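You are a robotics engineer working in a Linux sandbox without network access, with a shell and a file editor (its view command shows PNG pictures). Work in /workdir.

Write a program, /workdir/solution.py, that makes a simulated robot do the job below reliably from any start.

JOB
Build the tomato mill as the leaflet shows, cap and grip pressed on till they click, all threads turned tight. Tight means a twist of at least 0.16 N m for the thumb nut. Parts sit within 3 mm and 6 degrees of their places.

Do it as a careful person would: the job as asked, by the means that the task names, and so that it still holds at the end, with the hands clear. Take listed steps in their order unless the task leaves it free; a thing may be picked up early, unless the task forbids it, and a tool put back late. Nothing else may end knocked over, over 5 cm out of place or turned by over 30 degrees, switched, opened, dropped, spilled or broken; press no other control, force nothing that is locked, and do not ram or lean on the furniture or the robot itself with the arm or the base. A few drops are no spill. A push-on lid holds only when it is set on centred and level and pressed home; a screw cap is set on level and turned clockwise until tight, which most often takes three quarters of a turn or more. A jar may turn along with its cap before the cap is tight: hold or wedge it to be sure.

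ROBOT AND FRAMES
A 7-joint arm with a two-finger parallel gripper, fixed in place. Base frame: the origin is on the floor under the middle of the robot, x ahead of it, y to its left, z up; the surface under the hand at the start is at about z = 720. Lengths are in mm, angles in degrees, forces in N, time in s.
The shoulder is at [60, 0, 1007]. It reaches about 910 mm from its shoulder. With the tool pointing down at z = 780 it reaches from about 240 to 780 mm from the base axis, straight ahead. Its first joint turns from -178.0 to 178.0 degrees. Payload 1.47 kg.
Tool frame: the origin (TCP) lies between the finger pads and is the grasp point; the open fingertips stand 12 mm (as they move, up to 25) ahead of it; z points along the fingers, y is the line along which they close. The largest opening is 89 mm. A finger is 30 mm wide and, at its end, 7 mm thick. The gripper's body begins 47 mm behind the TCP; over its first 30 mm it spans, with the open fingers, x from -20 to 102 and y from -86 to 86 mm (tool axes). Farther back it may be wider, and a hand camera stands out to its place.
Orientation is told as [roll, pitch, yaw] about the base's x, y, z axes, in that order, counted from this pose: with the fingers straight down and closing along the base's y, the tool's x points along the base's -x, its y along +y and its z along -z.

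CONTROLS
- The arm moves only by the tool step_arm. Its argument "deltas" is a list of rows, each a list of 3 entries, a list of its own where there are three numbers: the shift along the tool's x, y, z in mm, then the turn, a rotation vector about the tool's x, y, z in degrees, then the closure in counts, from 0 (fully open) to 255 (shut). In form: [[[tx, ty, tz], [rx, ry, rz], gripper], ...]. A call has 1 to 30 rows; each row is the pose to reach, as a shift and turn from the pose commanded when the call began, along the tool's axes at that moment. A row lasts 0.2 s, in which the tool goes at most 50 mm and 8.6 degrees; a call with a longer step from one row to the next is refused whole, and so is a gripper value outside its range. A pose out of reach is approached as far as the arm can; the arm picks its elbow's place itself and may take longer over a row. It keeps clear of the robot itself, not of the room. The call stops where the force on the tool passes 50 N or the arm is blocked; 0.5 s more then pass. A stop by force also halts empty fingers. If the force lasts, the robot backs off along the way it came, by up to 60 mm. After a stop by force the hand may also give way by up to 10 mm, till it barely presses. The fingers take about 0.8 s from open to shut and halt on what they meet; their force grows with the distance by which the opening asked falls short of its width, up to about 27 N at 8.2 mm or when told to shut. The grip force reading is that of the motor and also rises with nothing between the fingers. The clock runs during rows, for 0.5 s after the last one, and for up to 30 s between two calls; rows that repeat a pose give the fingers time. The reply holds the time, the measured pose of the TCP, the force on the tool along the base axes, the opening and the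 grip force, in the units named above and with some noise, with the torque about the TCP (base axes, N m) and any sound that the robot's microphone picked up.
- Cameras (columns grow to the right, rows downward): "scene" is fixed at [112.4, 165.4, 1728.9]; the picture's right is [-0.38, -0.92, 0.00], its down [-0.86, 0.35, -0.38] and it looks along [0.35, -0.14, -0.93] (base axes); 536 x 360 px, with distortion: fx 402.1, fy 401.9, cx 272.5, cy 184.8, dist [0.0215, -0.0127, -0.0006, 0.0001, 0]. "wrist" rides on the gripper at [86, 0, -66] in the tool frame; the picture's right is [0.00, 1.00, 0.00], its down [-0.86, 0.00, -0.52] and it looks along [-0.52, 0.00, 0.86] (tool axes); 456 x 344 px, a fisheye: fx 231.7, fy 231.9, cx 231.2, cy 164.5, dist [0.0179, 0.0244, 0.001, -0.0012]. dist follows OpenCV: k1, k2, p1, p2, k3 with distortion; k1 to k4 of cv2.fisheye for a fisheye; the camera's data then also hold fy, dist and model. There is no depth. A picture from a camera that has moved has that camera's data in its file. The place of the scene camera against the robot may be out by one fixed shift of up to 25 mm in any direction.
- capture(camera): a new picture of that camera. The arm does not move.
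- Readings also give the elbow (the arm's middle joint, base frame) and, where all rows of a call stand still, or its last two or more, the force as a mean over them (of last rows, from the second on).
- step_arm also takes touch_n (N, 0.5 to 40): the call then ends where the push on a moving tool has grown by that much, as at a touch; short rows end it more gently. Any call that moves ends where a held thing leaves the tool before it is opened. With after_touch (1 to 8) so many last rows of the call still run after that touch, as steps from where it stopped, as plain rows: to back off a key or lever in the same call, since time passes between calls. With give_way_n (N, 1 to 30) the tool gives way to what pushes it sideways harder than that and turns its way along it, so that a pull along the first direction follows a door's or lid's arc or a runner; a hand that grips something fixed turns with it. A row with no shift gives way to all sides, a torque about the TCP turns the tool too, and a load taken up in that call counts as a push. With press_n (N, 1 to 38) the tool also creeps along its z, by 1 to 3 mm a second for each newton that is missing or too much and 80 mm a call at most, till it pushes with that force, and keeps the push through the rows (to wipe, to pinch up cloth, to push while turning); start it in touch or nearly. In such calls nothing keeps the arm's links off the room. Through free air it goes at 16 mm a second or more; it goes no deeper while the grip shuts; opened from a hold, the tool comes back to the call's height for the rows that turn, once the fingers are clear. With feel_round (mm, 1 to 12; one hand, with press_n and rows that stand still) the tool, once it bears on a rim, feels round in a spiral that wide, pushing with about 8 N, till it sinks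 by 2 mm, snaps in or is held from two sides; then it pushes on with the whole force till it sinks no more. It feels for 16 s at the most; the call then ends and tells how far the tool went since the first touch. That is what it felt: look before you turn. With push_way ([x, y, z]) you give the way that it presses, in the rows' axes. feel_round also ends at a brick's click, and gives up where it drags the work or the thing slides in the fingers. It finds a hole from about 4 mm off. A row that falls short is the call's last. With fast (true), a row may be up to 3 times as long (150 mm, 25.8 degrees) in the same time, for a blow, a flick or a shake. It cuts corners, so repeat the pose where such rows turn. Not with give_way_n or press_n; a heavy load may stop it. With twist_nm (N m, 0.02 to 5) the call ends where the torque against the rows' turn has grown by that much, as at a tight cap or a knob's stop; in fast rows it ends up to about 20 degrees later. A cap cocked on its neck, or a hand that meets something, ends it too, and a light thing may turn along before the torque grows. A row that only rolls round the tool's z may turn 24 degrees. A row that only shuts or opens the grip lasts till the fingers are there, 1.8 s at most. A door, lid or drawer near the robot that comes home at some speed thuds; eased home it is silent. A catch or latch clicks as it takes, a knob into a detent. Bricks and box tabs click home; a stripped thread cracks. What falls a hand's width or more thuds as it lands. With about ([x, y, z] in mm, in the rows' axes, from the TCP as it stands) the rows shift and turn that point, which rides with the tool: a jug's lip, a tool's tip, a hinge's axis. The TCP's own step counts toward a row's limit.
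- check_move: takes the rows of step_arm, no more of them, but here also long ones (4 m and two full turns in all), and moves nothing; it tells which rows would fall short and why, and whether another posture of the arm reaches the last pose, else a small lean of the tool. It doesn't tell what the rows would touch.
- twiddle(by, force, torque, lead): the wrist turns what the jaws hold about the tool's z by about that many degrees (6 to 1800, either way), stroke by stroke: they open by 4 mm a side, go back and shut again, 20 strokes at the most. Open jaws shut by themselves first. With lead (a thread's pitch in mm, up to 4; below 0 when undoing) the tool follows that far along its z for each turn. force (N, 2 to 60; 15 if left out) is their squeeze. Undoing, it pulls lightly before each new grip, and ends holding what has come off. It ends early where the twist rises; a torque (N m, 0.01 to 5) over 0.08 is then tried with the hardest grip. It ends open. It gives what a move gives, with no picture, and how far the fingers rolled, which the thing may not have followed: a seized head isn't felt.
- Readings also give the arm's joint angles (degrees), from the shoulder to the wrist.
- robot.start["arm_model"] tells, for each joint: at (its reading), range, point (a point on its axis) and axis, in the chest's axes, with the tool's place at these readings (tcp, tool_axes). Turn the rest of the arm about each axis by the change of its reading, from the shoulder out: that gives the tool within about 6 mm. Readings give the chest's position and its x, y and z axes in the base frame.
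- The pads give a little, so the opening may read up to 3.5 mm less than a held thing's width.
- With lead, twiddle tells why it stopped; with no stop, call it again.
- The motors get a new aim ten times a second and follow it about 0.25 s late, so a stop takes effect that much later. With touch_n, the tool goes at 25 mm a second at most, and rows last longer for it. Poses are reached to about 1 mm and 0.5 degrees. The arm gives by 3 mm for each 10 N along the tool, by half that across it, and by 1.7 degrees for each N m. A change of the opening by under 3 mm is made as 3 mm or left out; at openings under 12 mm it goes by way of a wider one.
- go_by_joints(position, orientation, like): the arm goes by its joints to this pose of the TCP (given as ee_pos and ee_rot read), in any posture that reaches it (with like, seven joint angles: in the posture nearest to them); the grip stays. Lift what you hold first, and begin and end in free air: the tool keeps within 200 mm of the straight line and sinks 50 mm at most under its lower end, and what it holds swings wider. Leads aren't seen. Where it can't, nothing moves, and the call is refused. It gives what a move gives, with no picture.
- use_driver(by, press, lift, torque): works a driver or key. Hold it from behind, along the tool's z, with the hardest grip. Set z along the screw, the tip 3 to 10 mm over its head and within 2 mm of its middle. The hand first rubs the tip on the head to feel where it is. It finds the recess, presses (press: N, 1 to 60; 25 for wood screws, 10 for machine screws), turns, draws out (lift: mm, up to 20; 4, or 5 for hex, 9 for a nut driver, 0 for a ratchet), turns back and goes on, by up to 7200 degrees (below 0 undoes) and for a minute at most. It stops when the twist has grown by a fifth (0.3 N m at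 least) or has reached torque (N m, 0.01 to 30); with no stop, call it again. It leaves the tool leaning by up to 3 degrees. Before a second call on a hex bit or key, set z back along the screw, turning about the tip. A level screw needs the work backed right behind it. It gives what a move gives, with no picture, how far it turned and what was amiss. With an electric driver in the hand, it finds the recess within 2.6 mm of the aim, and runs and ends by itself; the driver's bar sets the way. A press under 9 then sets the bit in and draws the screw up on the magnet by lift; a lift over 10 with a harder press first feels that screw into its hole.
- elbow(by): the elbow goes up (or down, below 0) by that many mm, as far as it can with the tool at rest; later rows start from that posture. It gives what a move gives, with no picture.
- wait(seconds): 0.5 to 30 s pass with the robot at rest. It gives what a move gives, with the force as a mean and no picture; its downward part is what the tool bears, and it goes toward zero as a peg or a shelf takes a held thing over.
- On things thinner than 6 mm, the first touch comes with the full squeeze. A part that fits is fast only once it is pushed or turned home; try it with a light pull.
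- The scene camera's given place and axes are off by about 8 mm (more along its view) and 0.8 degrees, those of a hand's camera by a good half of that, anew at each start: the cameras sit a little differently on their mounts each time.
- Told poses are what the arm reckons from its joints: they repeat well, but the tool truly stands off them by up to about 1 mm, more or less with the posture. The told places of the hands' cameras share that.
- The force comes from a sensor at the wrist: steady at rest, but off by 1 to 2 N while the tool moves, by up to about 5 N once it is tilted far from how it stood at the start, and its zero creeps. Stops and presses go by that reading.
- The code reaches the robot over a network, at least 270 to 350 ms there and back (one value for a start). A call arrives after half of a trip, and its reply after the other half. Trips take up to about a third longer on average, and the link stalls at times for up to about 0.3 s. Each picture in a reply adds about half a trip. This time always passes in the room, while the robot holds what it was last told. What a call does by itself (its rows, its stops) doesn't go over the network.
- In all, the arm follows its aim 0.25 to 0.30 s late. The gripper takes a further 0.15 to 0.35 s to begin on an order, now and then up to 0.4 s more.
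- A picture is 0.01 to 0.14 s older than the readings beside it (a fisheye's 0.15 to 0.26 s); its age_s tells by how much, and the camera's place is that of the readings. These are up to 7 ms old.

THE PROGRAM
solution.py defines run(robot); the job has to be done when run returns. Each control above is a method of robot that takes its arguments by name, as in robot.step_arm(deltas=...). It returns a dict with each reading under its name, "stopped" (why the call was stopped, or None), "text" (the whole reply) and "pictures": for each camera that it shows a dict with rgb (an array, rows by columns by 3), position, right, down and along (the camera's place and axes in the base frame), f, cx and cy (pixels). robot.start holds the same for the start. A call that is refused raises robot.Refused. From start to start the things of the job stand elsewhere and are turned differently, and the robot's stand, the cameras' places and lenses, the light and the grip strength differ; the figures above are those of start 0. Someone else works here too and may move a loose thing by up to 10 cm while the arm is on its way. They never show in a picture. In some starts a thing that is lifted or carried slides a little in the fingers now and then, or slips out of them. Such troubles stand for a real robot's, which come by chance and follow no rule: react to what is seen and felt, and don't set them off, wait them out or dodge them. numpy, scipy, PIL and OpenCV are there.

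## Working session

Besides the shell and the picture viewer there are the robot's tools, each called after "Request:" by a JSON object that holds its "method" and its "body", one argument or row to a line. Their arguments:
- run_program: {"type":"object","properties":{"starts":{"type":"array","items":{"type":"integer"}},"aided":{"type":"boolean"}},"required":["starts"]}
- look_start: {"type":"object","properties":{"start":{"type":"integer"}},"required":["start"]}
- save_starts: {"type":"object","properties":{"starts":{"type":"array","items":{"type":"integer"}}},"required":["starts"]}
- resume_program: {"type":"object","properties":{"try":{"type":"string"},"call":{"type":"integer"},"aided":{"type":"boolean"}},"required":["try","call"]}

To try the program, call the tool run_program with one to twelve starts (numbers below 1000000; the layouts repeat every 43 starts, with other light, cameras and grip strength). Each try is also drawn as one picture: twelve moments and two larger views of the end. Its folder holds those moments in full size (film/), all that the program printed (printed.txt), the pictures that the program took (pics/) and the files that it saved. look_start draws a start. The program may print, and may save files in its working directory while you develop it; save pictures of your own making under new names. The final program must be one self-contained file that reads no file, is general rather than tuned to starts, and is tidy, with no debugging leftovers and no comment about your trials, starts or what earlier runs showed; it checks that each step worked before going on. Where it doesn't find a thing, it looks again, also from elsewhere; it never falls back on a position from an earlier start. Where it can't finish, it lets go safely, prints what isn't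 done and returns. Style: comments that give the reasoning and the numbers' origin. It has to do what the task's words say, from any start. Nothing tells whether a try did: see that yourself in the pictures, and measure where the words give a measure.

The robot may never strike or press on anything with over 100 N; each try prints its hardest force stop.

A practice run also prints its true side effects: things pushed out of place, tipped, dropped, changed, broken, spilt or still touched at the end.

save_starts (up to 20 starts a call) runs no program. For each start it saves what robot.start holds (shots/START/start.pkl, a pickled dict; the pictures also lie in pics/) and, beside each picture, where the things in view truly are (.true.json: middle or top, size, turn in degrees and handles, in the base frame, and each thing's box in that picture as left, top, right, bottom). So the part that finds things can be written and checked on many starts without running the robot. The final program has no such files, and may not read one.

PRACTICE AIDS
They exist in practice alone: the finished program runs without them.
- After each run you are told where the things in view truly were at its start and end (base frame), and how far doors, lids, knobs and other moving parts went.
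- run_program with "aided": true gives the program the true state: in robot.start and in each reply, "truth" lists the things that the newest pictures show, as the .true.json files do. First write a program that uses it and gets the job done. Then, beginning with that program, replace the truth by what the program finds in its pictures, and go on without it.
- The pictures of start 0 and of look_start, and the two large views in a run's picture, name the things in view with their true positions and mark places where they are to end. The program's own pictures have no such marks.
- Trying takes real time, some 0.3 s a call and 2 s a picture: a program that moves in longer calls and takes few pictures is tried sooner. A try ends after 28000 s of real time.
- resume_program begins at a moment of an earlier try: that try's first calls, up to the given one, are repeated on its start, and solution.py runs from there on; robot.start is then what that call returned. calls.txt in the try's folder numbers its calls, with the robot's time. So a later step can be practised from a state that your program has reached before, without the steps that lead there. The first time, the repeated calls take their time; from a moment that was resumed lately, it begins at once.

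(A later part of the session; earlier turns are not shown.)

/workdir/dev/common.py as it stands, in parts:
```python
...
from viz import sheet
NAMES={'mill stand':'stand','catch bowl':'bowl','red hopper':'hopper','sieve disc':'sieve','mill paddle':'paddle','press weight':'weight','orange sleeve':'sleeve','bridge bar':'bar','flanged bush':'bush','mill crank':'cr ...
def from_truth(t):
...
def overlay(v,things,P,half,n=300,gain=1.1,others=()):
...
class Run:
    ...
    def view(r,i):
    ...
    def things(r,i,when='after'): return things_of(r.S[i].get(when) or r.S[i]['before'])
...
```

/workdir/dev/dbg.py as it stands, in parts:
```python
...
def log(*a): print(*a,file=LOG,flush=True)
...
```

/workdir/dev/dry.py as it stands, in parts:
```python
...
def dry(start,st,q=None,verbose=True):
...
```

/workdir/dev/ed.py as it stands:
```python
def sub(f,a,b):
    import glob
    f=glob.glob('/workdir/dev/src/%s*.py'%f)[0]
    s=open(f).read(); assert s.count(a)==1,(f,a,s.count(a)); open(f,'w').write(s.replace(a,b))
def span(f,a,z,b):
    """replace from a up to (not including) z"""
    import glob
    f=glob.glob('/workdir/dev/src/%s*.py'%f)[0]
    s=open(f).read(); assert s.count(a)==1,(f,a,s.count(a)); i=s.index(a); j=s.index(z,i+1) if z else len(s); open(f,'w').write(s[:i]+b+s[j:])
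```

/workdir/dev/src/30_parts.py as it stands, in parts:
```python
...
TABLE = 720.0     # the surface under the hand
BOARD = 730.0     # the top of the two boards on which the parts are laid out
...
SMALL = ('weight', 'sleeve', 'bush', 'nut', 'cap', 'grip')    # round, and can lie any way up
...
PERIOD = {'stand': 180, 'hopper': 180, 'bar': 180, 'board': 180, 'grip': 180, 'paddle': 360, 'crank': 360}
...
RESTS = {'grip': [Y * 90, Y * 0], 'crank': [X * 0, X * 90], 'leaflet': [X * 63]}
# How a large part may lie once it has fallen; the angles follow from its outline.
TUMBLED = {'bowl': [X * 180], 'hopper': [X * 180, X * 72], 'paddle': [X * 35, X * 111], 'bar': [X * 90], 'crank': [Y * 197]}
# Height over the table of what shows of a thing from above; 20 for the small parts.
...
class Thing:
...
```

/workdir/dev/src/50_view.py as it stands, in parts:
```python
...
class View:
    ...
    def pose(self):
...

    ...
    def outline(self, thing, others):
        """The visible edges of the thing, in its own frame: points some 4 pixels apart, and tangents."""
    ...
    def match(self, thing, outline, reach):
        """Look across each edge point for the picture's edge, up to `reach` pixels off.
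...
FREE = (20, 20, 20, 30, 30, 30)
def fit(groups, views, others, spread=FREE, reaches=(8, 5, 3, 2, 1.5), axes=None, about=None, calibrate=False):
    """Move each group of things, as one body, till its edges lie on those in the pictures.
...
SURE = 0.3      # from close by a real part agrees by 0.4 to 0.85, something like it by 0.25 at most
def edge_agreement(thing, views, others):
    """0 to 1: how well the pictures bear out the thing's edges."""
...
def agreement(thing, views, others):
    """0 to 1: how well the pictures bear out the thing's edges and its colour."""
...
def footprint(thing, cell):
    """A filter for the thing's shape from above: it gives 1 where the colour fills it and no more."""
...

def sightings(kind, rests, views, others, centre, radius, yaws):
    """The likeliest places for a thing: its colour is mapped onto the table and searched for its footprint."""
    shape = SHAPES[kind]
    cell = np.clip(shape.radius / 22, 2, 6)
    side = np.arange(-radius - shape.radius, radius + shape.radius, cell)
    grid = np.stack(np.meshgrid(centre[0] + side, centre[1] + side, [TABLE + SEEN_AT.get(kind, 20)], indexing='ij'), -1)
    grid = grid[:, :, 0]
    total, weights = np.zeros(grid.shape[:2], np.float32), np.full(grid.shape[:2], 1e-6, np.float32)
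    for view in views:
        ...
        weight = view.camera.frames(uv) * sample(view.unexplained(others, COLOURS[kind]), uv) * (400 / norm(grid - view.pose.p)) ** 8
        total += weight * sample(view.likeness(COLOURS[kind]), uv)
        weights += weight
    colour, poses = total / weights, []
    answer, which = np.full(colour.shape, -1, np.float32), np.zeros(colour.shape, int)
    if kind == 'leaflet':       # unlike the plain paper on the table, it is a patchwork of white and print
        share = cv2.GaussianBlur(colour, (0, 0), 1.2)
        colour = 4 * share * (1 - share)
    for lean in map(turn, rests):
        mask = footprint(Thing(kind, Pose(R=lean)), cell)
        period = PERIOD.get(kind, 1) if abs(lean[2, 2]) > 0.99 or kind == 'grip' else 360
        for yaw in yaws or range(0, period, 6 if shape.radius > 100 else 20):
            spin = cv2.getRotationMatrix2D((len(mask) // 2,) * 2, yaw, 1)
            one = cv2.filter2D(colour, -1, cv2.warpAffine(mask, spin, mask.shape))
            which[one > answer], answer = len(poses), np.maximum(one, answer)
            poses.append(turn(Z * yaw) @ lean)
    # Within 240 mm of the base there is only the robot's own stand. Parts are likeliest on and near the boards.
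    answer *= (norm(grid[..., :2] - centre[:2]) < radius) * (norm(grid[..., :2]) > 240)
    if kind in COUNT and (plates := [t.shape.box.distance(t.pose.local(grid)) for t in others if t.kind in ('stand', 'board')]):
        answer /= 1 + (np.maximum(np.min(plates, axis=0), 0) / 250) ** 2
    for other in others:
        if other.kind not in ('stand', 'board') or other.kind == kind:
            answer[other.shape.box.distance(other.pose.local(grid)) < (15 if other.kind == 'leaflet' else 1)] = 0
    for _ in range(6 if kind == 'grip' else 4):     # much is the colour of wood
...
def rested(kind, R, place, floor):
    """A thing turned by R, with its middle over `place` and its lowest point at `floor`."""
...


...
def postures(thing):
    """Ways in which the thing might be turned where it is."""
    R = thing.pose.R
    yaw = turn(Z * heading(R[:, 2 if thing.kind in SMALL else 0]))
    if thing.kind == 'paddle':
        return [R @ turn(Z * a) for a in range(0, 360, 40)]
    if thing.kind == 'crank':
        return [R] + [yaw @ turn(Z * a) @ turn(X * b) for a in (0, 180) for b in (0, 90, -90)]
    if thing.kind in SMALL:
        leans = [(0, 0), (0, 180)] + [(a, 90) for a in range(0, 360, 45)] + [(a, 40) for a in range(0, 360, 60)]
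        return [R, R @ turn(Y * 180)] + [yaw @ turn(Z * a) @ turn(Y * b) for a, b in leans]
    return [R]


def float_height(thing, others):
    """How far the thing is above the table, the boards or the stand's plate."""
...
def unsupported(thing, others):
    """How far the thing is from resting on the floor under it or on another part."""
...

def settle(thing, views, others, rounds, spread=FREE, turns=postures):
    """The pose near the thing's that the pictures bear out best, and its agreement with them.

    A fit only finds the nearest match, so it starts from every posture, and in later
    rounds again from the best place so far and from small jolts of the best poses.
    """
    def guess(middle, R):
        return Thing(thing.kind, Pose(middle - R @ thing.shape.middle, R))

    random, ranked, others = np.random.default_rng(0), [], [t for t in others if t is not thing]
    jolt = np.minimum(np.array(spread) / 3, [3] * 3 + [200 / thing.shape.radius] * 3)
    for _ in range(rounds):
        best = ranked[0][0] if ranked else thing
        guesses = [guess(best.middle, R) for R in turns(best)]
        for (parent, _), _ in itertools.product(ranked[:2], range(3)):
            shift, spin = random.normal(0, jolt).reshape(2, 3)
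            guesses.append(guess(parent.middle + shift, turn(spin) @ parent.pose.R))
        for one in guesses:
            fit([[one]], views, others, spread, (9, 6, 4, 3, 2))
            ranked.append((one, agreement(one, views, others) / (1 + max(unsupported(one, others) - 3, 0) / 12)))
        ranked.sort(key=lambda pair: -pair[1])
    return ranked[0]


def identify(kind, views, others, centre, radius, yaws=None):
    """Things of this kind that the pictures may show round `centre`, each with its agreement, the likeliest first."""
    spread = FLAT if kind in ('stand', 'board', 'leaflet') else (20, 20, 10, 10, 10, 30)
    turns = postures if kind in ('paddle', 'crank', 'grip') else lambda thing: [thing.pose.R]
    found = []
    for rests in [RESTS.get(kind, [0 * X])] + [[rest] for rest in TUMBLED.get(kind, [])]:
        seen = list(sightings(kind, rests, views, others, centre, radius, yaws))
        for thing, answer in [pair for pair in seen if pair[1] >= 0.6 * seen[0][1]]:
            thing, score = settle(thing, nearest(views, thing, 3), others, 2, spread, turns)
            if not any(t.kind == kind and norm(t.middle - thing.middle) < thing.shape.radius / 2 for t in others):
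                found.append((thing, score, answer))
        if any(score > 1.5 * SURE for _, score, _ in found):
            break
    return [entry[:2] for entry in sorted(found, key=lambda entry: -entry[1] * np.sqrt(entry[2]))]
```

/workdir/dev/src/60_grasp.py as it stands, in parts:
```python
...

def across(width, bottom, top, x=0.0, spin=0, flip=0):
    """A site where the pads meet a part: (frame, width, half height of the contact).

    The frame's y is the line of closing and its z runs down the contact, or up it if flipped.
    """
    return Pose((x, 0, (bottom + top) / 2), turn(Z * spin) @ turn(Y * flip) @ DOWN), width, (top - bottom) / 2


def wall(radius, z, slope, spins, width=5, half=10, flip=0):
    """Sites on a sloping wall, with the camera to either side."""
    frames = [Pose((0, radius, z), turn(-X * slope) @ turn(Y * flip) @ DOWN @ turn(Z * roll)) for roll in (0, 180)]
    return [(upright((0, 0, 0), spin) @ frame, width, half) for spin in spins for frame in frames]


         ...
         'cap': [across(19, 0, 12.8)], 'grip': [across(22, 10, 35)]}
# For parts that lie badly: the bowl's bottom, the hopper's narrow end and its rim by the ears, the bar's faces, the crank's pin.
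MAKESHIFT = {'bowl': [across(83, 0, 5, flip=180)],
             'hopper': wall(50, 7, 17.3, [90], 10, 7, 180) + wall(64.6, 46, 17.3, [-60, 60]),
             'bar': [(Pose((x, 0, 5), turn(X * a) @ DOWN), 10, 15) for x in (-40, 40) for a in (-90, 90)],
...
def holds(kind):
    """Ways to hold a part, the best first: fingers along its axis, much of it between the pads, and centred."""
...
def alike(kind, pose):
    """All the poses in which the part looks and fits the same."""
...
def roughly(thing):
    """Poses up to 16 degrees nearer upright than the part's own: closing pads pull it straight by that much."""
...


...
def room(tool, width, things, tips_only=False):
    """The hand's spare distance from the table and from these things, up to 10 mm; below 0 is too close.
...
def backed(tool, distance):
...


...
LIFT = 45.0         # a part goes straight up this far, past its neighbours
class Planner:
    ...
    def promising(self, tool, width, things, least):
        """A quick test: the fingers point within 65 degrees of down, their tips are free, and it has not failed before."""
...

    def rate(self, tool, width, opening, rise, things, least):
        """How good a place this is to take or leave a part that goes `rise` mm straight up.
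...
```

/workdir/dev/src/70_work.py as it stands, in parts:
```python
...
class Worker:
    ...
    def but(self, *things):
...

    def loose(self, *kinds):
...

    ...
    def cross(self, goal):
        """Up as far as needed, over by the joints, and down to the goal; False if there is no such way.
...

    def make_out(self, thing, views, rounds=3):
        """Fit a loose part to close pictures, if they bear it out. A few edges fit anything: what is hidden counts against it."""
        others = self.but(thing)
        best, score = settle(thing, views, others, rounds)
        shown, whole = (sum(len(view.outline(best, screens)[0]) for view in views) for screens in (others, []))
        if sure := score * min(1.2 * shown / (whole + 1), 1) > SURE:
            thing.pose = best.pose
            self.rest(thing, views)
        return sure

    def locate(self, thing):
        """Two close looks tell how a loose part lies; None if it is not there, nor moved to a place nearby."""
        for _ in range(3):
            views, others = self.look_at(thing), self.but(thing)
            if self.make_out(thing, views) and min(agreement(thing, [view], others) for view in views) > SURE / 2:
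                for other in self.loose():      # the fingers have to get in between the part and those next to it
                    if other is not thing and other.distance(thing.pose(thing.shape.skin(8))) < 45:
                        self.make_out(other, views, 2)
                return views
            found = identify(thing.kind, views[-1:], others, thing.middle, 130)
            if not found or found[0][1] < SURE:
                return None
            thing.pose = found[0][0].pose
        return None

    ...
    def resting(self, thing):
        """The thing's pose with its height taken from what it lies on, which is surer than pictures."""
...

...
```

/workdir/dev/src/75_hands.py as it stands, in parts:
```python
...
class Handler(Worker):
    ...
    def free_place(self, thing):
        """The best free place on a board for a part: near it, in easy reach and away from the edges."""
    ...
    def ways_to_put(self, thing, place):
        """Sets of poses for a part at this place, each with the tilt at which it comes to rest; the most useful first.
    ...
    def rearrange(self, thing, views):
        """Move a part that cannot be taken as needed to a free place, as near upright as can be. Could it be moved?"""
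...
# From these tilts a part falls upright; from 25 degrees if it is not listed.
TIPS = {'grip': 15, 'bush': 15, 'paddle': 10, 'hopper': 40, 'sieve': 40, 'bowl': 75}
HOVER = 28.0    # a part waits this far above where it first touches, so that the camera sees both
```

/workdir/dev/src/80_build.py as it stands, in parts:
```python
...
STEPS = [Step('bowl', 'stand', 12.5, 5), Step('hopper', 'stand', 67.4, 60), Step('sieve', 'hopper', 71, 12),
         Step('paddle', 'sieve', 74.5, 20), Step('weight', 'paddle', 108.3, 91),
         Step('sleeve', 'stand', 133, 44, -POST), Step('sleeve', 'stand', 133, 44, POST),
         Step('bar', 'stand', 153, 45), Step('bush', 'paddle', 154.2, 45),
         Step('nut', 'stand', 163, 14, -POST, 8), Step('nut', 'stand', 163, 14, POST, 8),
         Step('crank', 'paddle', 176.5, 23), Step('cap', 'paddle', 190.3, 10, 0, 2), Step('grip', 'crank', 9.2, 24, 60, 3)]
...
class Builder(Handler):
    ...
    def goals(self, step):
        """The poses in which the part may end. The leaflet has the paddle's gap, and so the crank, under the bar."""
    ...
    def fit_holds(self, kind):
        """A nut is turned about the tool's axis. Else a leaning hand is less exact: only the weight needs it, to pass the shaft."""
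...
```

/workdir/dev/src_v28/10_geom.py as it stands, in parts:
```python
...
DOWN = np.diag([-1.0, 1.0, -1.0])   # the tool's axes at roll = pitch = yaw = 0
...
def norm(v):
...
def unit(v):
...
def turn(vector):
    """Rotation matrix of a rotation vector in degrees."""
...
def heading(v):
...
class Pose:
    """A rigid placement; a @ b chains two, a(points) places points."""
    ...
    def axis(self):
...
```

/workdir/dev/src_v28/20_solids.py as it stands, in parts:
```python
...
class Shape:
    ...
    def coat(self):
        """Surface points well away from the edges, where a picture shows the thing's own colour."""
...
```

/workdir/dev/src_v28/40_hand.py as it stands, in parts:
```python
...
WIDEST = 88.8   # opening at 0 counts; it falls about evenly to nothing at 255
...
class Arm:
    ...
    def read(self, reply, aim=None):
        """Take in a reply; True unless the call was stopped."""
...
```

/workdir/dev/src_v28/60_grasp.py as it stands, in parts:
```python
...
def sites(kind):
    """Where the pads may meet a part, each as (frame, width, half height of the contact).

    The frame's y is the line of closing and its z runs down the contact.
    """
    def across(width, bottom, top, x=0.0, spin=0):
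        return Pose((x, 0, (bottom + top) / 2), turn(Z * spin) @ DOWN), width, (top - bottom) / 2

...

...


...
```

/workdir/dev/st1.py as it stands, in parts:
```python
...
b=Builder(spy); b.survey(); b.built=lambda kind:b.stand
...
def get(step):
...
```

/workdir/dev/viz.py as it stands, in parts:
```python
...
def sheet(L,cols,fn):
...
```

```bash
cd /workdir/dev; cat > x.py <<'EOF'
from ed import *
sub('30',"TUMBLED = {'bowl': [X * 180], 'hopper': [X * 180, X * 72], 'paddle': [X * 35, X * 111], 'bar': [X * 90], 'crank': [Y * 197]}",
"TUMBLED = {'bowl': [X * 180], 'hopper': [X * 180, X * 72], 'paddle': [(-28, 23, 0), (77, 77, 0)], 'bar': [X * 90], 'crank': [Y * 197]}")
span('50',"def settle(","def identify(",'''def settle(thing, views, others, rounds, spread=FREE, turns=postures):
    """The pose near the thing's that the pictures bear out best, and its agreement with them.

    A fit only finds the nearest match, so it starts from every posture, and in later
    rounds again from the best place so far and from small jolts of the best poses.
    While the agreement is poor, a large part is tried as it lies after a fall too.
    """
    def guess(parent, R, shift=0):
        return Thing(thing.kind, Pose(parent.pose(heart) + shift - R @ heart, R))

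    random, ranked, others = np.random.default_rng(0), [], [t for t in others if t is not thing]
    heart, jolt = thing.shape.coat.mean(0), np.minimum(np.array(spread) / 3, [3] * 3 + [200 / thing.shape.radius] * 3)
    for _ in range(rounds):
        best, score = ranked[0] if ranked else (thing, 1)
        rotations = turns(best)
        if score < 2 * SURE and thing.kind in TUMBLED:
            rests = [0 * X] * (best.pose.tilt > 20) + TUMBLED[thing.kind]
            rotations += [turn(Z * (best.pose.yaw + a)) @ turn(rest) for rest in rests for a in yaws_for(thing.kind, rest, 30)]
        guesses = [guess(best, R) for R in rotations]
        for (parent, _), _ in itertools.product(ranked[:2], range(3)):
            shift, spin = random.normal(0, jolt).reshape(2, 3)
            guesses.append(guess(parent, turn(spin) @ parent.pose.R, shift))
        for one in guesses:
            fit([[one]], views, others, spread, (9, 6, 4, 3, 2))
            ranked.append((one, agreement(one, views, others) / (1 + max(unsupported(one, others) - 3, 0) / 12)))
        ranked.sort(key=lambda pair: -pair[1])
    return ranked[0]


''')
sub('50','''    for lean in map(turn, rests):
        mask = footprint(Thing(kind, Pose(R=lean)), cell)
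        period = PERIOD.get(kind, 1) if abs(lean[2, 2]) > 0.99 or kind == 'grip' else 360
        for yaw in yaws or range(0, period, 6 if shape.radius > 100 else 20):
''','''    for rest in rests:
        mask = footprint(Thing(kind, Pose(R=turn(rest))), cell)
        for yaw in yaws or yaws_for(kind, rest, 6 if shape.radius > 100 else 20):
''')
sub('50',"poses.append(turn(Z * yaw) @ lean)","poses.append(turn(Z * yaw) @ turn(rest))")
sub('50',"def sightings(",'''def yaws_for(kind, rest, step):
    """The turns about the vertical at which a thing that lies so looks different."""
    return range(0, PERIOD.get(kind, 1) if norm(rest) % 180 == 0 or kind == 'grip' else 360, step)


def sightings(''')
EOF
python x.py; cat > t2.py <<'EOF'
from common import *
import re
def cases(name,kind):
    L=open('/workdir/runs/%s/log.txt'%name).read().split('\n'); pic=None
    for l in L:
        m=re.search(r'picture (\d+)',l)
        if m: pic=int(m.group(1))
        if l.startswith('locate '+kind) and 'true tilt 0' not in l: yield pic,l
for name in sys.argv[2:]:
    r=Run(name); kind=sys.argv[1]
    for pic,l in cases(name,kind):
        V=[r.view(pic-1),r.view(pic)]; T=r.things(pic,'before'); th=[t for t in T if t.kind==kind]; O=[t for t in T if t.kind!=kind]
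        tr=[x for x in V[1].truth+V[0].truth if NAMES.get(x['name'])==kind]
        if not th or not tr: continue
        t=time.time(); b,s=settle(th[0],V,O,3)
        print(name,pic,'from',(th[0].middle-tr[0]['centre']).round(),round(th[0].pose.tilt),'->',(b.middle-tr[0]['centre']).round(1),round(b.pose.tilt),'true',tr[0]['tilt'],'sc %.2f'%s,'%.0fs'%(time.time()-t),flush=True)
EOF
export OMP_NUM_THREADS=1; python t2.py paddle 030_start16 030_start4 > o1.txt & python t2.py paddle 030_start20 030_start21 030_start27; wait; cat o1.txt
```

```text
030_start16 17 from [-1.  3.  1.] 31 -> [-0.9  0.7 -0.2] 32 true 32 sc 0.68 4sTraceback (most recent call last):
  File "/workdir/dev/t2.py", line 15, in <module>
    t=time.time(); b,s=settle(th[0],V,O,3)
                       ~~~~~~^^^^^^^^^^^^^
  File "/workdir/dev/src/50_view.py", line 360, in settle
    rests = [0 * X] * (best.pose.tilt > 20) + TUMBLED[thing.kind]
            ~~~~~~~~^~~~~~~~~~~~~~~~~~~~~~~
TypeError: can't multiply sequence by non-int of type 'numpy.bool'
Traceback (most recent call last):
  File "/workdir/dev/t2.py", line 15, in <module>
    t=time.time(); b,s=settle(th[0],V,O,3)
                       ~~~~~~^^^^^^^^^^^^^
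  File "/workdir/dev/src/50_view.py", line 360, in settle
    rests = [0 * X] * (best.pose.tilt > 20) + TUMBLED[thing.kind]
            ~~~~~~~~^~~~~~~~~~~~~~~~~~~~~~~
TypeError: can't multiply sequence by non-int of type 'numpy.bool'
```

```bash
cd /workdir/dev; cat > x.py <<'EOF'
from ed import *
sub('50','''            rests = [0 * X] * (best.pose.tilt > 20) + TUMBLED[thing.kind]
            rotations += [turn(Z * (best.pose.yaw + a)) @ turn(rest) for rest in rests for a in yaws_for(thing.kind, rest, 30)]
''','''            rotations += [turn(Z * (heading(best.pose.R[:, 0]) + yaw)) @ turn(rest)
                          for rest in [0 * X] + TUMBLED[thing.kind] for yaw in yaws_for(thing.kind, rest, 36)]
''')
EOF
python x.py; export OMP_NUM_THREADS=1; python t2.py paddle 030_start16 030_start4 > o1.txt & python t2.py paddle 030_start20 030_start21 030_start27; wait; cat o1.txt
```

```text
030_start20 19 from [-17.   3.   7.] 13 -> [0.1 0.6 1.8] 37 true 37 sc 0.69 9s
030_start20 22 from [-14.   9.   5.] 20 -> [0.6 0.9 1.6] 37 true 37 sc 0.68 10s
030_start20 34 from [-1.  1.  3.] 108 -> [ 0.1  0.5 -0.2] 110 true 109 sc 0.49 15s
030_start21 29 from [31. -6. 13.] 8 -> [ 1.6 -0.8 -0.1] 36 true 36 sc 0.74 11s
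030_start21 36 from [143. 271. -38.] 118 -> [141.  282.4 -36.4] 117 true 36 sc 0.18 17s
030_start21 45 from [-17.  22. -18.] 97 -> [ -7.7  18.1 -19.8] 104 true 36 sc 0.27 15s
030_start27 29 from [-0.  2.  1.] 34 -> [-0.3 -0.2  0.4] 36 true 36 sc 0.74 6s
030_start16 17 from [-1.  3.  1.] 31 -> [-0.9  0.7 -0.2] 32 true 32 sc 0.68 4s
030_start16 29 from [ 3. 29.  6.] 7 -> [-0.1  0.9  0.1] 37 true 37 sc 0.68 9s
030_start16 32 from [ 2. 25.  6.] 6 -> [0.1 0.9 0.1] 37 true 37 sc 0.69 15s
030_start16 35 from [ 1. 21.  7.] 10 -> [0.1 0.9 0.2] 37 true 37 sc 0.66 11s
030_start16 45 from [-15.  23.   7.] 1 -> [-1.   1.2 -0.6] 35 true 36 sc 0.77 10s
030_start16 48 from [-14.  17.   6.] 13 -> [-0.6  1.6  0.2] 35 true 35 sc 0.82 15s
030_start4 17 from [-30. 571. -23.] 122 -> [-37.3 572.5 -34.5] 111 true 50 sc 0.14 15s
030_start4 24 from [0. 0. 2.] 49 -> [-0.1  0.4  0.3] 50 true 50 sc 0.67 4s
```

```bash
cd /workdir/dev; cat > t3.py <<'EOF'
from common import *
import re
for name in sys.argv[2:]:
    r=Run(name); kind=sys.argv[1]; pic=None; armed=False; k=0
    for l in open('/workdir/runs/%s/log.txt'%name).read().split('\n'):
        m=re.search(r'picture (\d+)',l)
        if m: pic=int(m.group(1))
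        if l.startswith('=== DROPPED '+kind): armed=True
        if l.startswith('take_stock') and armed:
            armed=False
            V=[r.view(i) for i in range(pic-4,pic+1)]; O=[t for t in r.things(pic,'before') if t.kind!=kind]
            tr=[x for v in V for x in v.truth if NAMES.get(x['name'])==kind][0]
            t=time.time(); F=identify(kind,V,O,r.kin.shoulder+turn(Z*30)@(400*X),800)
            print(name,pic,'true',tr['tilt'],[((b.middle-tr['centre']).round().tolist(),round(b.pose.tilt),round(float(s),2)) for b,s in F[:3]],len(F),'%.0fs'%(time.time()-t),flush=True)
EOF
export OMP_NUM_THREADS=1; (python t3.py paddle 030_start16 030_start4; python t3.py hopper 030_start23 030_start25; python t3.py crank 030_start29 ) > o1.txt & python t3.py paddle 030_start20 030_start21 030_start27; wait; cat o1.txt
```

```text
030_start20 15 true 37 [([-0.0, 0.0, 2.0], 37, 0.56)] 1 6s
030_start20 32 true 109 [([-1.0, 1.0, 2.0], 109, 0.42), ([3.0, 2.0, -2.0], 113, 0.33), ([4.0, 2.0, -3.0], 114, 0.28)] 12 80s
030_start21 15 true 0 [([2.0, -1.0, 3.0], 1, 0.72)] 1 3s
030_start21 27 true 36 [([2.0, -2.0, 1.0], 36, 0.56), ([3.0, 3.0, -0.0], 36, 0.45)] 2 18s
030_start27 15 true 0 [([-0.0, -0.0, 2.0], 1, 0.69)] 1 4s
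030_start27 27 true 36 [([-0.0, 3.0, 2.0], 32, 0.5)] 1 9s
030_start16 15 true 32 [([-1.0, 3.0, 1.0], 31, 0.72)] 1 7s
030_start16 27 true 37 [([1.0, 2.0, -3.0], 37, 0.69)] 1 6s
030_start4 15 true 50 [([-29.0, 536.0, 8.0], 33, 0.18), ([-41.0, 576.0, 10.0], 32, 0.18), ([111.0, 614.0, -27.0], 106, 0.18)] 12 83s
030_start4 34 true 0 [([-0.0, -0.0, 4.0], 1, 0.63)] 1 3s
030_start23 15 true 73 [([-0.0, -0.0, 3.0], 74, 0.54), ([126.0, 205.0, -35.0], 175, 0.3), ([124.0, 203.0, -33.0], 179, 0.29)] 5 34s
030_start25 15 true 73 [([-1.0, 0.0, 1.0], 74, 0.53), ([-33.0, 256.0, -37.0], 176, 0.36)] 2 7s
030_start29 15 true 0 [([0.0, -1.0, 3.0], 5, 0.69)] 1 5s
030_start29 27 true 90 [([2.0, -0.0, 2.0], 91, 0.5)] 1 6s
```

```bash
cd /workdir/dev; cat > t4.py <<'EOF'
from dry import *
import common
def trial(name,kind,rest,yaws,at=None):
    r=Run(name); st=r.d['marks'][0]
    for yaw in yaws:
        b=dry(r.d['start'],st,verbose=False); th=b.loose(kind)[0]
        th.pose=rested(kind,turn(Z*yaw)@turn(rest),th.middle if at is None else np.array(at,float),BOARD).pose
        step=[s for s in STEPS if s.kind==kind][0]; b.built=lambda k:b.stand; out=[]; t=time.time()
        def take(thing,views,plan): b.plan=plan
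        b.take=take; b.set_down=lambda g:None
        for k in range(4):
            placed=Thing(kind,b.resting(th)); plan=None
            for starts in [alike(kind,placed.pose)]+[roughly(placed)]*(kind not in SMALL):
                plan=plan or b.planner.plan(b.fit_holds(kind),kind,starts,b.goals(step),step.entry+HOVER,b.but(th))
            if plan: out.append('GOT'); break
            if not b.rearrange(th,[]): out.append('STUCK'); break
            g=b.plan.goal; out.append('lean %d mk %d -> %.0f (%.0fs)'%(b.plan.hold.lean,b.plan.hold.makeshift,g.tilt,time.time()-t))
            R=g.R
            for lim,to in ((TIPS.get(kind,25)+1,0),(91 if kind=='hopper' else 106,72 if kind=='hopper' else 90)):
                if g.tilt<lim: R=turn(unit(np.cross(g.axis,Z))*(g.tilt-to))@g.R; break
            th.pose=rested(kind,R,g(th.shape.middle),BOARD).pose
        print(name,kind,yaw,out,'%.0fs'%(time.time()-t),flush=True)
exec(sys.argv[1])
EOF
export OMP_NUM_THREADS=1; timeout 550 python t4.py "trial('030_start16','hopper',X*180,[-127,-60,0],(229,529,0))" > o1.txt 2>&1 & timeout 550 python t4.py "trial('030_start26','bowl',X*180,[0]);trial('030_start29','crank',Y*197,[0,90]);trial('030_start25','bar',X*90,[135]);trial('030_start27','nut',Y*180,[0],(480,-216,0))"; wait; cat o1.txt
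```

```text
030_start26 bowl 0 ['STUCK'] 62s
030_start29 crank 0 ['STUCK'] 50s
030_start29 crank 90 ['STUCK'] 47s
030_start25 bar 135 ['STUCK'] 10s
030_start27 nut 0 ['lean -120 mk 0 -> 90 (8s)', 'lean -15 mk 0 -> 0 (10s)', 'GOT'] 11s
030_start16 hopper -127 ['lean -45 mk 1 -> 72 (12s)', 'GOT'] 56s
030_start16 hopper -60 ['lean -45 mk 1 -> 72 (12s)', 'GOT'] 61s
030_start16 hopper 0 ['lean -45 mk 1 -> 72 (9s)', 'GOT'] 53s
```

```bash
cd /workdir/dev; cat > x.py <<'EOF'
from ed import *
sub('30',"TUMBLED = {'bowl': [X * 180], 'hopper'","TUMBLED = {'hopper'")
sub('30',"# How a large part may lie once it has fallen; the angles follow from its outline.","# How a large part may lie once it has fallen; the angles follow from its outline. Bowl and sieve tend to right themselves.")
sub('60',"the bowl's bottom, the hopper's","the hopper's")
sub('60',"""MAKESHIFT = {'bowl': [across(83, 0, 5, flip=180)],
             'hopper'""","MAKESHIFT = {'hopper'")
sub('60',"def across(width, bottom, top, x=0.0, spin=0, flip=0):","def across(width, bottom, top, x=0.0, spin=0):")
sub('60',"its z runs down the contact, or up it if flipped.","its z runs down the contact.")
sub('60',"turn(Z * spin) @ turn(Y * flip) @ DOWN), width, (top - bottom) / 2","turn(Z * spin) @ DOWN), width, (top - bottom) / 2")
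sub('60',"with the camera to either side.","with the camera to either side; flipped, they are taken from below.")
sub('75',"'sieve': 40, 'bowl': 75}","'sieve': 40, 'bowl': 40, 'bar': 55}")
EOF
python x.py; cat > t5.py <<'EOF'
from dry import *
r=Run('030_start29'); st=r.d['marks'][0]; b=dry(r.d['start'],st,verbose=False); th=b.loose('crank')[0]; kind='crank'
th.pose=rested(kind,turn(Z*90)@turn(Y*197),b.free_place(th),BOARD).pose; O=b.but(th); P=b.planner
alone=Thing(kind,Pose(Z*2*TABLE)); from collections import Counter; C=Counter()
G={(rest,k):g for k,(rest,g) in enumerate(b.ways_to_put(th,b.free_place(th)))}
for h in holds(kind):
    tool=th.pose@h.tool
    if not P.promising(tool,h.width,O,0): continue
    op=min(max(h.width,10)+8,WIDEST)
    if not all(room(backed(alone.pose@h.tool,d),op,[alone])>-0.5 for d in (0,15,30)): C[h.width,h.lean,'self']+=1; continue
    if P.rate(tool,h.width,op,LIFT,O,0) is None: C[h.width,h.lean,'pick']+=1; continue
    ok=[k for k,g in G.items() if any(room(x@h.tool,h.width+8,O)>=0 and (x@h.tool).axis[2]<-.42 for x in g[::5])]
    C[h.width,h.lean,str(ok)]+=1
for k in sorted(C): print(k,C[k])
EOF
export OMP_NUM_THREADS=1; timeout 550 python t4.py "trial('030_start25','bar',X*90,[135,0])" > o1.txt 2>&1 & python t5.py; wait; cat o1.txt
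```

```text
(8, -180, '[]') 36
(8, -180, 'self') 104
(8, -165, '[]') 37
(8, -165, 'self') 86
(8, -150, '[]') 9
(8, -150, 'pick') 19
(8, -150, 'self') 50
(8, -135, '[]') 3
(8, -135, 'pick') 19
(8, -135, 'self') 42
(8, -120, 'pick') 9
(8, -120, 'self') 22
(8, -105, 'pick') 7
(8, -105, 'self') 8
(8, 105, 'pick') 7
(8, 105, 'self') 8
(8, 120, 'pick') 9
(8, 120, 'self') 22
(8, 135, 'pick') 22
(8, 135, 'self') 42
(8, 150, 'pick') 28
(8, 150, 'self') 50
(8, 165, '[]') 37
(8, 165, 'self') 86
(20, -180, '[]') 18
(20, -165, '[]') 20
(20, -150, '[]') 15
(20, -135, '[]') 3
(20, -135, 'pick') 7
(20, -120, 'pick') 4
(20, -105, 'pick') 2
(20, -105, 'self') 3
(20, 105, 'pick') 3
(20, 105, 'self') 2
(20, 120, 'pick') 4
(20, 135, '[]') 3
(20, 135, 'pick') 7
(20, 150, '[]') 11
(20, 150, 'pick') 4
(20, 165, '[]') 20
(78, -180, '[]') 5
(78, -180, 'pick') 5
(78, -165, '[]') 2
(78, -165, 'pick') 1
(78, -150, '[]') 1
(78, -150, 'pick') 1
(78, -135, 'pick') 2
(78, -120, 'pick') 2
(78, 120, 'pick') 2
(78, 135, 'pick') 2
(78, 150, '[]') 2
(78, 165, '[]') 1
(78, 165, 'pick') 2
030_start25 bar 135 ['lean 0 mk 1 -> 55 (7s)', 'GOT'] 7s
030_start25 bar 0 ['lean 0 mk 1 -> 55 (6s)', 'GOT'] 6s
```

```bash
cd /workdir/dev; cat > x.py <<'EOF'
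from ed import *
sub('30',", 'bar': [X * 90], 'crank': [Y * 197]}",", 'bar': [X * 90]}")
sub('30'," Bowl and sieve tend to right themselves.","\n# Bowl and sieve tend to right themselves.")
EOF
python x.py; show(){ awk -v a="#$2" -v b="#$3" '$1==a{f=1} f{print} $1==b{exit}' $1/log.txt | grep -v ' go_b \| step\| wait' | cut -c1-170; }; show ../runs/028_start39 300 452 | grep -v 'plan NONE\|^   \|take_stock'
```

```text
  #300 picture 79
locate nut [464.9 264.7 734.7] tilt 88.6 yaw 132.0 err [-0.1 -1.3 0.7] true tilt 90 yaw -137 sc [0.60 0.50] (3.7s)
plan lean 90 cost 9.1 tool [24.0 0.0 20.5] open 36 goal [163.7 520.6 733.5] tilt 25 (2.0s)
  #306 picture 80
  #315 picture 81
see_in_hand d [-7.19 1.17 -10.66] rot [-0.0 -48.6 0.0] sc 0.42 nut [166.9 511.6 766.0] tilt 73.4 yaw -80.2 err [1.9 2.6 -5.0] true tilt 126 yaw 128 (0.5s)
TROUBLE the nut has turned in the hand
  #320 picture 82
see_in_hand d [-5.65 -0.38 -1.43] rot [0.0 -23.3 -0.0] sc 0.56 nut [162.0 519.2 768.9] tilt 113.3 yaw -99.4 err [1.0 -3.8 -8.1] true tilt 143 yaw 102 (0.5s)
TROUBLE the nut has turned in the hand
  #323 picture 83
see_in_hand d [0.28 -0.04 -0.18] rot [-0.0 0.0 0.0] sc 0.54 nut [163.3 524.0 774.5] tilt 104.9 yaw -99.8 err [2.3 1.0 -2.5] true tilt 143 yaw 102 (0.5s)
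set_down tilt 105 (0.6s)
  #332 picture 84
  #334 picture 85
locate nut [165.7 542.5 735.5] tilt 58.5 yaw 61.7 err [-0.3 -0.5 -1.5] true tilt 180 yaw 95 sc [0.52 0.46] (3.9s)
plan lean 60 cost 6.2 tool [13.1 0.0 29.8] open 43 goal [179.9 542.3 730.0] tilt 0 (0.5s)
  #337 picture 86
  #346 picture 87
see_in_hand d [-1.45 0.34 0.84] rot [-0.0 -0.0 -0.0] sc 0.53 nut [180.2 542.3 763.0] tilt 0.2 yaw -99.9 err [2.2 1.3 -3.0] true tilt 122 yaw 131 (0.5s)
set_down tilt 0 (0.9s)
  #355 picture 88
  #357 picture 89
locate nut [182.1 554.4 735.0] tilt 67.1 yaw 103.1 err [1.1 -2.6 -2.0] true tilt 180 yaw 110 sc [0.44 0.43] (3.9s)
plan lean 60 cost 6.7 tool [17.8 0.0 26.7] open 43 goal [179.9 542.3 730.0] tilt 0 (0.5s)
  #360 picture 90
  #369 picture 91
see_in_hand d [-0.41 0.67 0.24] rot [0.0 0.0 0.0] sc 0.54 nut [180.5 541.8 764.8] tilt 0.3 yaw -99.9 err [1.5 1.8 -4.2] true tilt 113 yaw 116 (0.5s)
set_down tilt 0 (1.1s)
  #378 picture 92
  #380 picture 93
locate nut [176.9 535.3 743.4] tilt 73.6 yaw -97.1 err [-0.1 0.3 -0.6] true tilt 90 yaw 170 sc [0.43 0.39] (4.5s)
plan lean -15 cost 3.7 tool [-12.0 0.0 31.1] open 43 goal [179.9 542.3 730.0] tilt 0 (0.7s)
  #386 picture 94
  #396 picture 95
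see_in_hand d [0.80 0.96 4.82] rot [-0.0 16.4 -0.0] sc 0.63 nut [180.5 541.8 760.8] tilt 16.6 yaw -100.0 err [1.5 -0.2 -4.2] true tilt 163 yaw 99 (0.5s)
TROUBLE the nut has turned in the hand
  #399 picture 96
see_in_hand d [0.02 -0.09 0.04] rot [0.0 -0.0 -0.0] sc 0.57 nut [179.4 542.6 765.5] tilt 0.2 yaw -60.1 err [0.4 0.6 0.5] true tilt 163 yaw 99 (0.5s)
set_down tilt 0 (0.7s)
  #405 picture 97
  #407 picture 98
locate nut [178.2 544.0 738.2] tilt 177.7 yaw -176.1 err [1.2 0.0 1.2] true tilt 180 yaw 137 sc [0.64 0.66] (4.2s)
plan lean -105 cost 10.1 tool [-20.3 0.0 -7.3] open 43 goal [181.2 549.7 744.0] tilt 90 (0.7s)
  #413 picture 99
  #423 picture 100
see_in_hand d [0.69 0.86 0.11] rot [-0.0 19.9 -0.0] sc 0.83 nut [180.6 543.6 772.2] tilt 110.1 yaw -100.2 err [1.6 0.6 1.2] true tilt 108 yaw 163 (0.5s)
TROUBLE the nut has turned in the hand
  #426 picture 101
see_in_hand d [0.08 -0.15 0.12] rot [-0.0 -0.0 -0.0] sc 0.83 nut [179.1 542.5 776.5] tilt 90.1 yaw -160.3 err [0.1 -0.5 0.5] true tilt 89 yaw 111 (0.5s)
set_down tilt 90 (0.7s)
  #432 picture 102
  #434 picture 103
locate nut [180.3 542.4 743.8] tilt 90.1 yaw 18.5 err [1.3 0.4 -0.2] true tilt 90 yaw 109 sc [0.47 0.47] (3.7s)
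plan lean 60 cost 6.7 tool [17.8 0.0 26.7] open 43 goal [179.9 542.3 730.0] tilt 0 (0.5s)
  #437 picture 104
  #446 picture 105
see_in_hand d [-0.23 0.60 0.13] rot [0.0 0.0 0.0] sc 0.66 nut [180.1 542.7 765.2] tilt 0.2 yaw -99.8 err [1.1 0.7 0.2] true tilt 0 yaw 5 (0.5s)
set_down tilt 0 (1.2s)
```

```bash
cd /workdir/dev; cat > t2.py <<'EOF'
from common import *
r=Run('028_start39'); ims=[]
for a in (84,88,92):
    V=[r.view(a),r.view(a+1)]; T=r.things(a+1); tr=[x for x in V[1].truth if x['name']=='thumb nut']
    th=min([t for t in T if t.kind=='nut'],key=lambda t:norm(t.middle-[180,545,738])); O=[t for t in T if t is not th]
    tr=min(tr,key=lambda x:norm(x['centre']-th.middle))
    alt=rested('nut',turn(Y*180),np.array(tr['centre']),BOARD); fit([[alt]],V,O,FREE,(3,2,1.5))
    th0=min([t for t in r.things(a,'before') if t.kind=='nut'],key=lambda t:norm(t.middle-[180,545,738]))
    b,s=settle(th0,V,O,3)
    print(a,'old',agreement(th,V,O),'alt',alt.pose.tilt,agreement(alt,V,O),edge_agreement(alt,V,O),'now',b.pose.tilt,s,'start off',(th0.middle-tr['centre']).round(),unsupported(th,O),unsupported(alt,O))
    for v in V: ims+= [overlay(v,[],th.middle,30,220),overlay(v,[th],th.middle,30,220),overlay(v,[alt],th.middle,30,220)]
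sheet(ims,6,'a')
EOF
OMP_NUM_THREADS=1 python t2.py
```

```text
84 old 0.5127851525322812 alt 179.51155439514116 0.6379382007761407 0.8065621076880795 now 90.68165177860341 0.30464578265467085 start off [ -3. -19.   7.] 8.246121821587167 0.8193078286120681
88 old 0.4554494805012648 alt 179.48882707580248 0.6299677840716588 0.8078593889311687 now 148.8648663622774 0.44506909265345546 start off [ -1. -15.   5.] 9.210855385741297 0.6040941510639186
92 old 0.42877773527636837 alt 176.67974469745994 0.19409692754837743 0.3518630381033769 now 90.96333366894241 0.5261204041390789 start off [ 3.  7. -3.] 0.9919480382184247 1.2864878772344355
```

View /workdir/v/a.png

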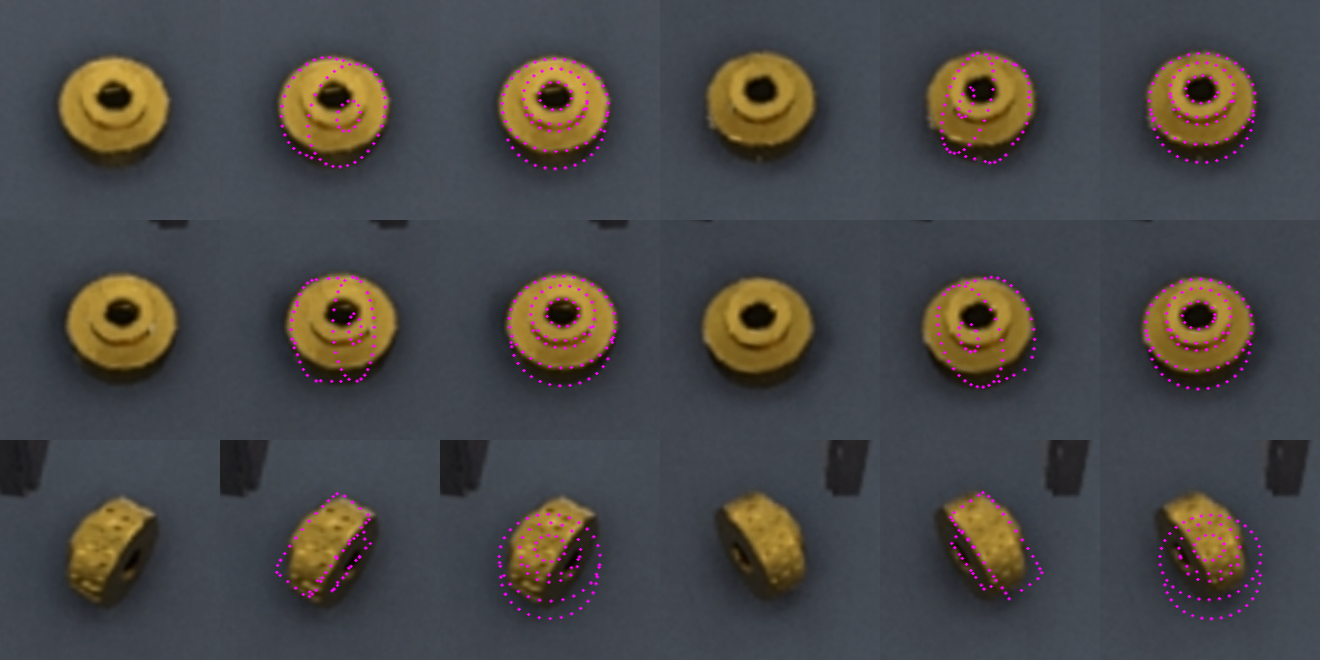

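```bash
cd /workdir/dev; cat > x.py <<'EOF'
from ed import *
sub('50','''    for _ in range(rounds):
        best, score = ranked[0] if ranked else (thing, 1)
        rotations = turns(best)
        if score < 2 * SURE and thing.kind in TUMBLED:
''','''    for n in range(rounds):
        best, score = ranked[0] if ranked else (thing, 0)
        rotations = turns(best)
        if n and score < 2 * SURE and thing.kind in TUMBLED:
''')
sub('50','''        ranked.sort(key=lambda pair: -pair[1])
    return ranked[0]
''','''        ranked.sort(key=lambda pair: -pair[1])
        if ranked[0][1] < score + 0.02 and (score > 2 * SURE or n > 2):     # nothing more is to be gained
            break
    return ranked[0]
''')
sub('70',"def make_out(self, thing, views, rounds=3):","def make_out(self, thing, views, rounds=8):")
sub('70',"self.make_out(other, views, 2)","self.make_out(other, views, 3)")
EOF
python x.py; cat > t6.py <<'EOF'
from common import *
import re
def truth(V,kind,p):
    tr=[x for v in V for x in v.truth or [] if NAMES.get(x['name'])==kind]
    return min(tr,key=lambda x:norm(x['centre']-p)) if tr else None
for name in sys.argv[1:]:
    r=Run(name); pic=None
    for l in open('/workdir/runs/%s/log.txt'%name).read().split('\n'):
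        m=re.search(r'picture (\d+)',l)
        if m: pic=int(m.group(1))
        m=re.match(r'locate (\w+) \[(.*?)\] tilt (\S+) .*err \[(.*?)\] true tilt (\d+).* sc',l)
        if not m or int(m.group(5))<3: continue
        kind=m.group(1); p=np.array(m.group(2).split(),float); old=(np.array(m.group(4).split(),float),float(m.group(3)))
        V=[r.view(pic-1),r.view(pic)]; T=r.things(pic,'before'); th=min([t for t in T if t.kind==kind],key=lambda t:norm(t.middle-p)); tr=truth(V,kind,p)
        if norm(old[0])>30 or kind in('grip','paddle'): continue
        t=time.time(); b,s=settle(th,V,[x for x in T if x is not th],8)
        print(name,pic,kind,'old',old[0],old[1],'new',(b.middle-tr['centre']).round(1),round(b.pose.tilt),'true',tr['tilt'],'sc %.2f'%s,'%.0fs'%(time.time()-t),flush=True)
EOF
export OMP_NUM_THREADS=1; timeout 560 python t6.py 028_start39 028_start3 028_start15 > o1.txt 2>&1 & timeout 560 python t6.py 028_start19 028_start6 028_start18 029_start16 029_start27 030_start30 028_start0; wait; cat o1.txt
```

```text
028_start19 97 nut old [ 1.1 -0.6  0.5] 45.9 new [ 1.  -2.  -0.5] 55 true 44 sc 0.46 4s
028_start6 84 nut old [-0.1  0.6 -1.9] 50.0 new [ 0.5  0.3 -1.4] 50 true 44 sc 0.59 4s
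028_start18 96 crank old [-0.3  0.1  1. ] 14.9 new [-0.3  0.1  0.9] 15 true 14 sc 0.63 1s
029_start16 59 sleeve old [-0.2  0.6  1. ] 89.3 new [-0.4  0.8  0.8] 90 true 90 sc 0.70 2s
029_start16 65 sleeve old [-0.7  0.7  0.4] 89.7 new [-0.7  0.7  0.4] 90 true 90 sc 0.72 2s
029_start16 70 sleeve old [-0.9 -1.3  0.4] 89.7 new [-0.9 -1.3  0.4] 90 true 90 sc 0.71 2s
029_start27 37 weight old [ 0.3 -0.3  1. ] 27.8 new [ 0.3 -0.2  1. ] 152 true 27 sc 0.72 2s
029_start27 87 nut old [-0.8 -0.4  1.8] 178.3 new [-0.8 -0.4  1.8] 178 true 180 sc 0.53 7s
029_start27 91 nut old [-0.  -0.6  1.4] 178.1 new [-0.  -0.6  1.4] 178 true 180 sc 0.62 2s
030_start30 24 nut old [ 0.6  0.1 -1.2] 42.9 new [ 0.6  0.1 -1.2] 43 true 44 sc 0.64 2s
030_start30 28 nut old [0.  0.3 0. ] 90.4 new [ 0.   0.3 -0. ] 91 true 90 sc 0.70 6s
028_start0 51 sleeve old [0.3 0.8 1.3] 86.7 new [0.2 0.8 1.2] 87 true 90 sc 0.67 2s
028_start0 56 sleeve old [0.  0.9 1.4] 0.0 new [0.  0.9 1.4] 180 true 180 sc 0.73 2s
028_start0 63 bar old [0.8 0.1 0.8] 12.2 new [0.8 0.1 0.8] 12 true 13 sc 0.77 0s
028_start39 79 nut old [-0.1 -1.3  0.7] 88.6 new [-0.1 -1.3  0.7] 89 true 90 sc 0.57 4s
028_start39 85 nut old [-0.3 -0.5 -1.5] 58.5 new [1.  1.2 1.5] 180 true 180 sc 0.65 6s
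028_start39 89 nut old [ 1.1 -2.6 -2. ] 67.1 new [1.2 0.7 1.2] 179 true 180 sc 0.63 6s
028_start39 93 nut old [-0.1  0.3 -0.6] 73.6 new [1.2 0.7 1.5] 91 true 90 sc 0.53 6s
028_start39 98 nut old [1.2 0.  1.2] 177.7 new [ 1.2 -0.   1.2] 177 true 180 sc 0.66 3s
028_start39 103 nut old [ 1.3  0.4 -0.2] 90.1 new [ 1.4  0.4 -0.2] 90 true 90 sc 0.47 5s
028_start3 9 bowl old [-0.6 -0.2  2. ] 13.4 new [-0.6 -0.2  2.1] 13 true 13 sc 0.50 2s
028_start3 23 sieve old [ 1.4  0.4 -4.7] 19.8 new [ 1.3  0.5 -4.6] 20 true 9 sc 0.35 1s
028_start3 28 sieve old [ 0.6 -0.3 -0.5] 8.8 new [ 0.5 -0.5 -0.6] 8 true 9 sc 0.78 0s
028_start3 36 sieve old [ 0.9 -0.7 -2.7] 14.5 new [1.2 0.1 1.1] 10 true 9 sc 0.74 2s
028_start3 39 sieve old [ 0.2 -0.6 -4.9] 14.2 new [ 0.8  0.1 -2.5] 15 true 8 sc 0.45 2s
028_start3 42 sieve old [ 2.   0.8 -4.5] 20.8 new [ 2.1  1.1 -3.7] 20 true 8 sc 0.34 2s
028_start15 82 nut old [ 1.2 -0.4  1. ] 44.1 new [ 1.2 -0.3  0.9] 44 true 44 sc 0.47 7s
028_start15 112 cap old [0.4 0.1 0.6] 39.7 new [0.4 0.1 0.6] 40 true 39 sc 0.72 2s
```

```bash
cd /workdir/dev; cat > x.py <<'EOF'
from ed import *
sub('50','''for a, b in leans]
    return [R]
''','''for a, b in leans]
    if thing.kind in ('sieve', 'bowl'):     # over a board's edge they lean by some 10 degrees
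        return [R, yaw] + [turn(Z * a) @ turn(Y * 10) for a in range(0, 360, 60)]
    return [R]
''')
EOF
python x.py; export OMP_NUM_THREADS=1; timeout 560 python t6.py 028_start3 027_start36
```

```text
028_start3 9 bowl old [-0.6 -0.2  2. ] 13.4 new [-0.6 -0.2  2. ] 13 true 13 sc 0.51 4s
028_start3 23 sieve old [ 1.4  0.4 -4.7] 19.8 new [ 1.  -0.3 -0.1] 10 true 9 sc 0.77 1s
028_start3 28 sieve old [ 0.6 -0.3 -0.5] 8.8 new [ 0.6 -0.4 -0.5] 9 true 9 sc 0.78 2s
028_start3 36 sieve old [ 0.9 -0.7 -2.7] 14.5 new [ 0.6 -0.2  1. ] 8 true 9 sc 0.75 2s
028_start3 39 sieve old [ 0.2 -0.6 -4.9] 14.2 new [0.4 0.3 0.1] 9 true 8 sc 0.76 2s
028_start3 42 sieve old [ 2.   0.8 -4.5] 20.8 new [1.2 0.2 0.4] 8 true 8 sc 0.79 3s
027_start36 9 bowl old [0.9 0.8 1.4] 10.3 new [0.9 0.7 1.4] 10 true 11 sc 0.49 5s
027_start36 23 sieve old [ 0.5 -0.2 -3.4] 16.6 new [ 0.2 -0.6 -0.4] 9 true 9 sc 0.73 1s
027_start36 59 bar old [-0.6  0.2 -0.1] 17.2 new [-0.6  0.2 -0.1] 17 true 18 sc 0.75 0s
027_start36 87 crank old [-0.8 -0.5 -0.8] 93.2 new [-0.7 -2.3  5.7] 77 true 90 sc 0.44 4s
```

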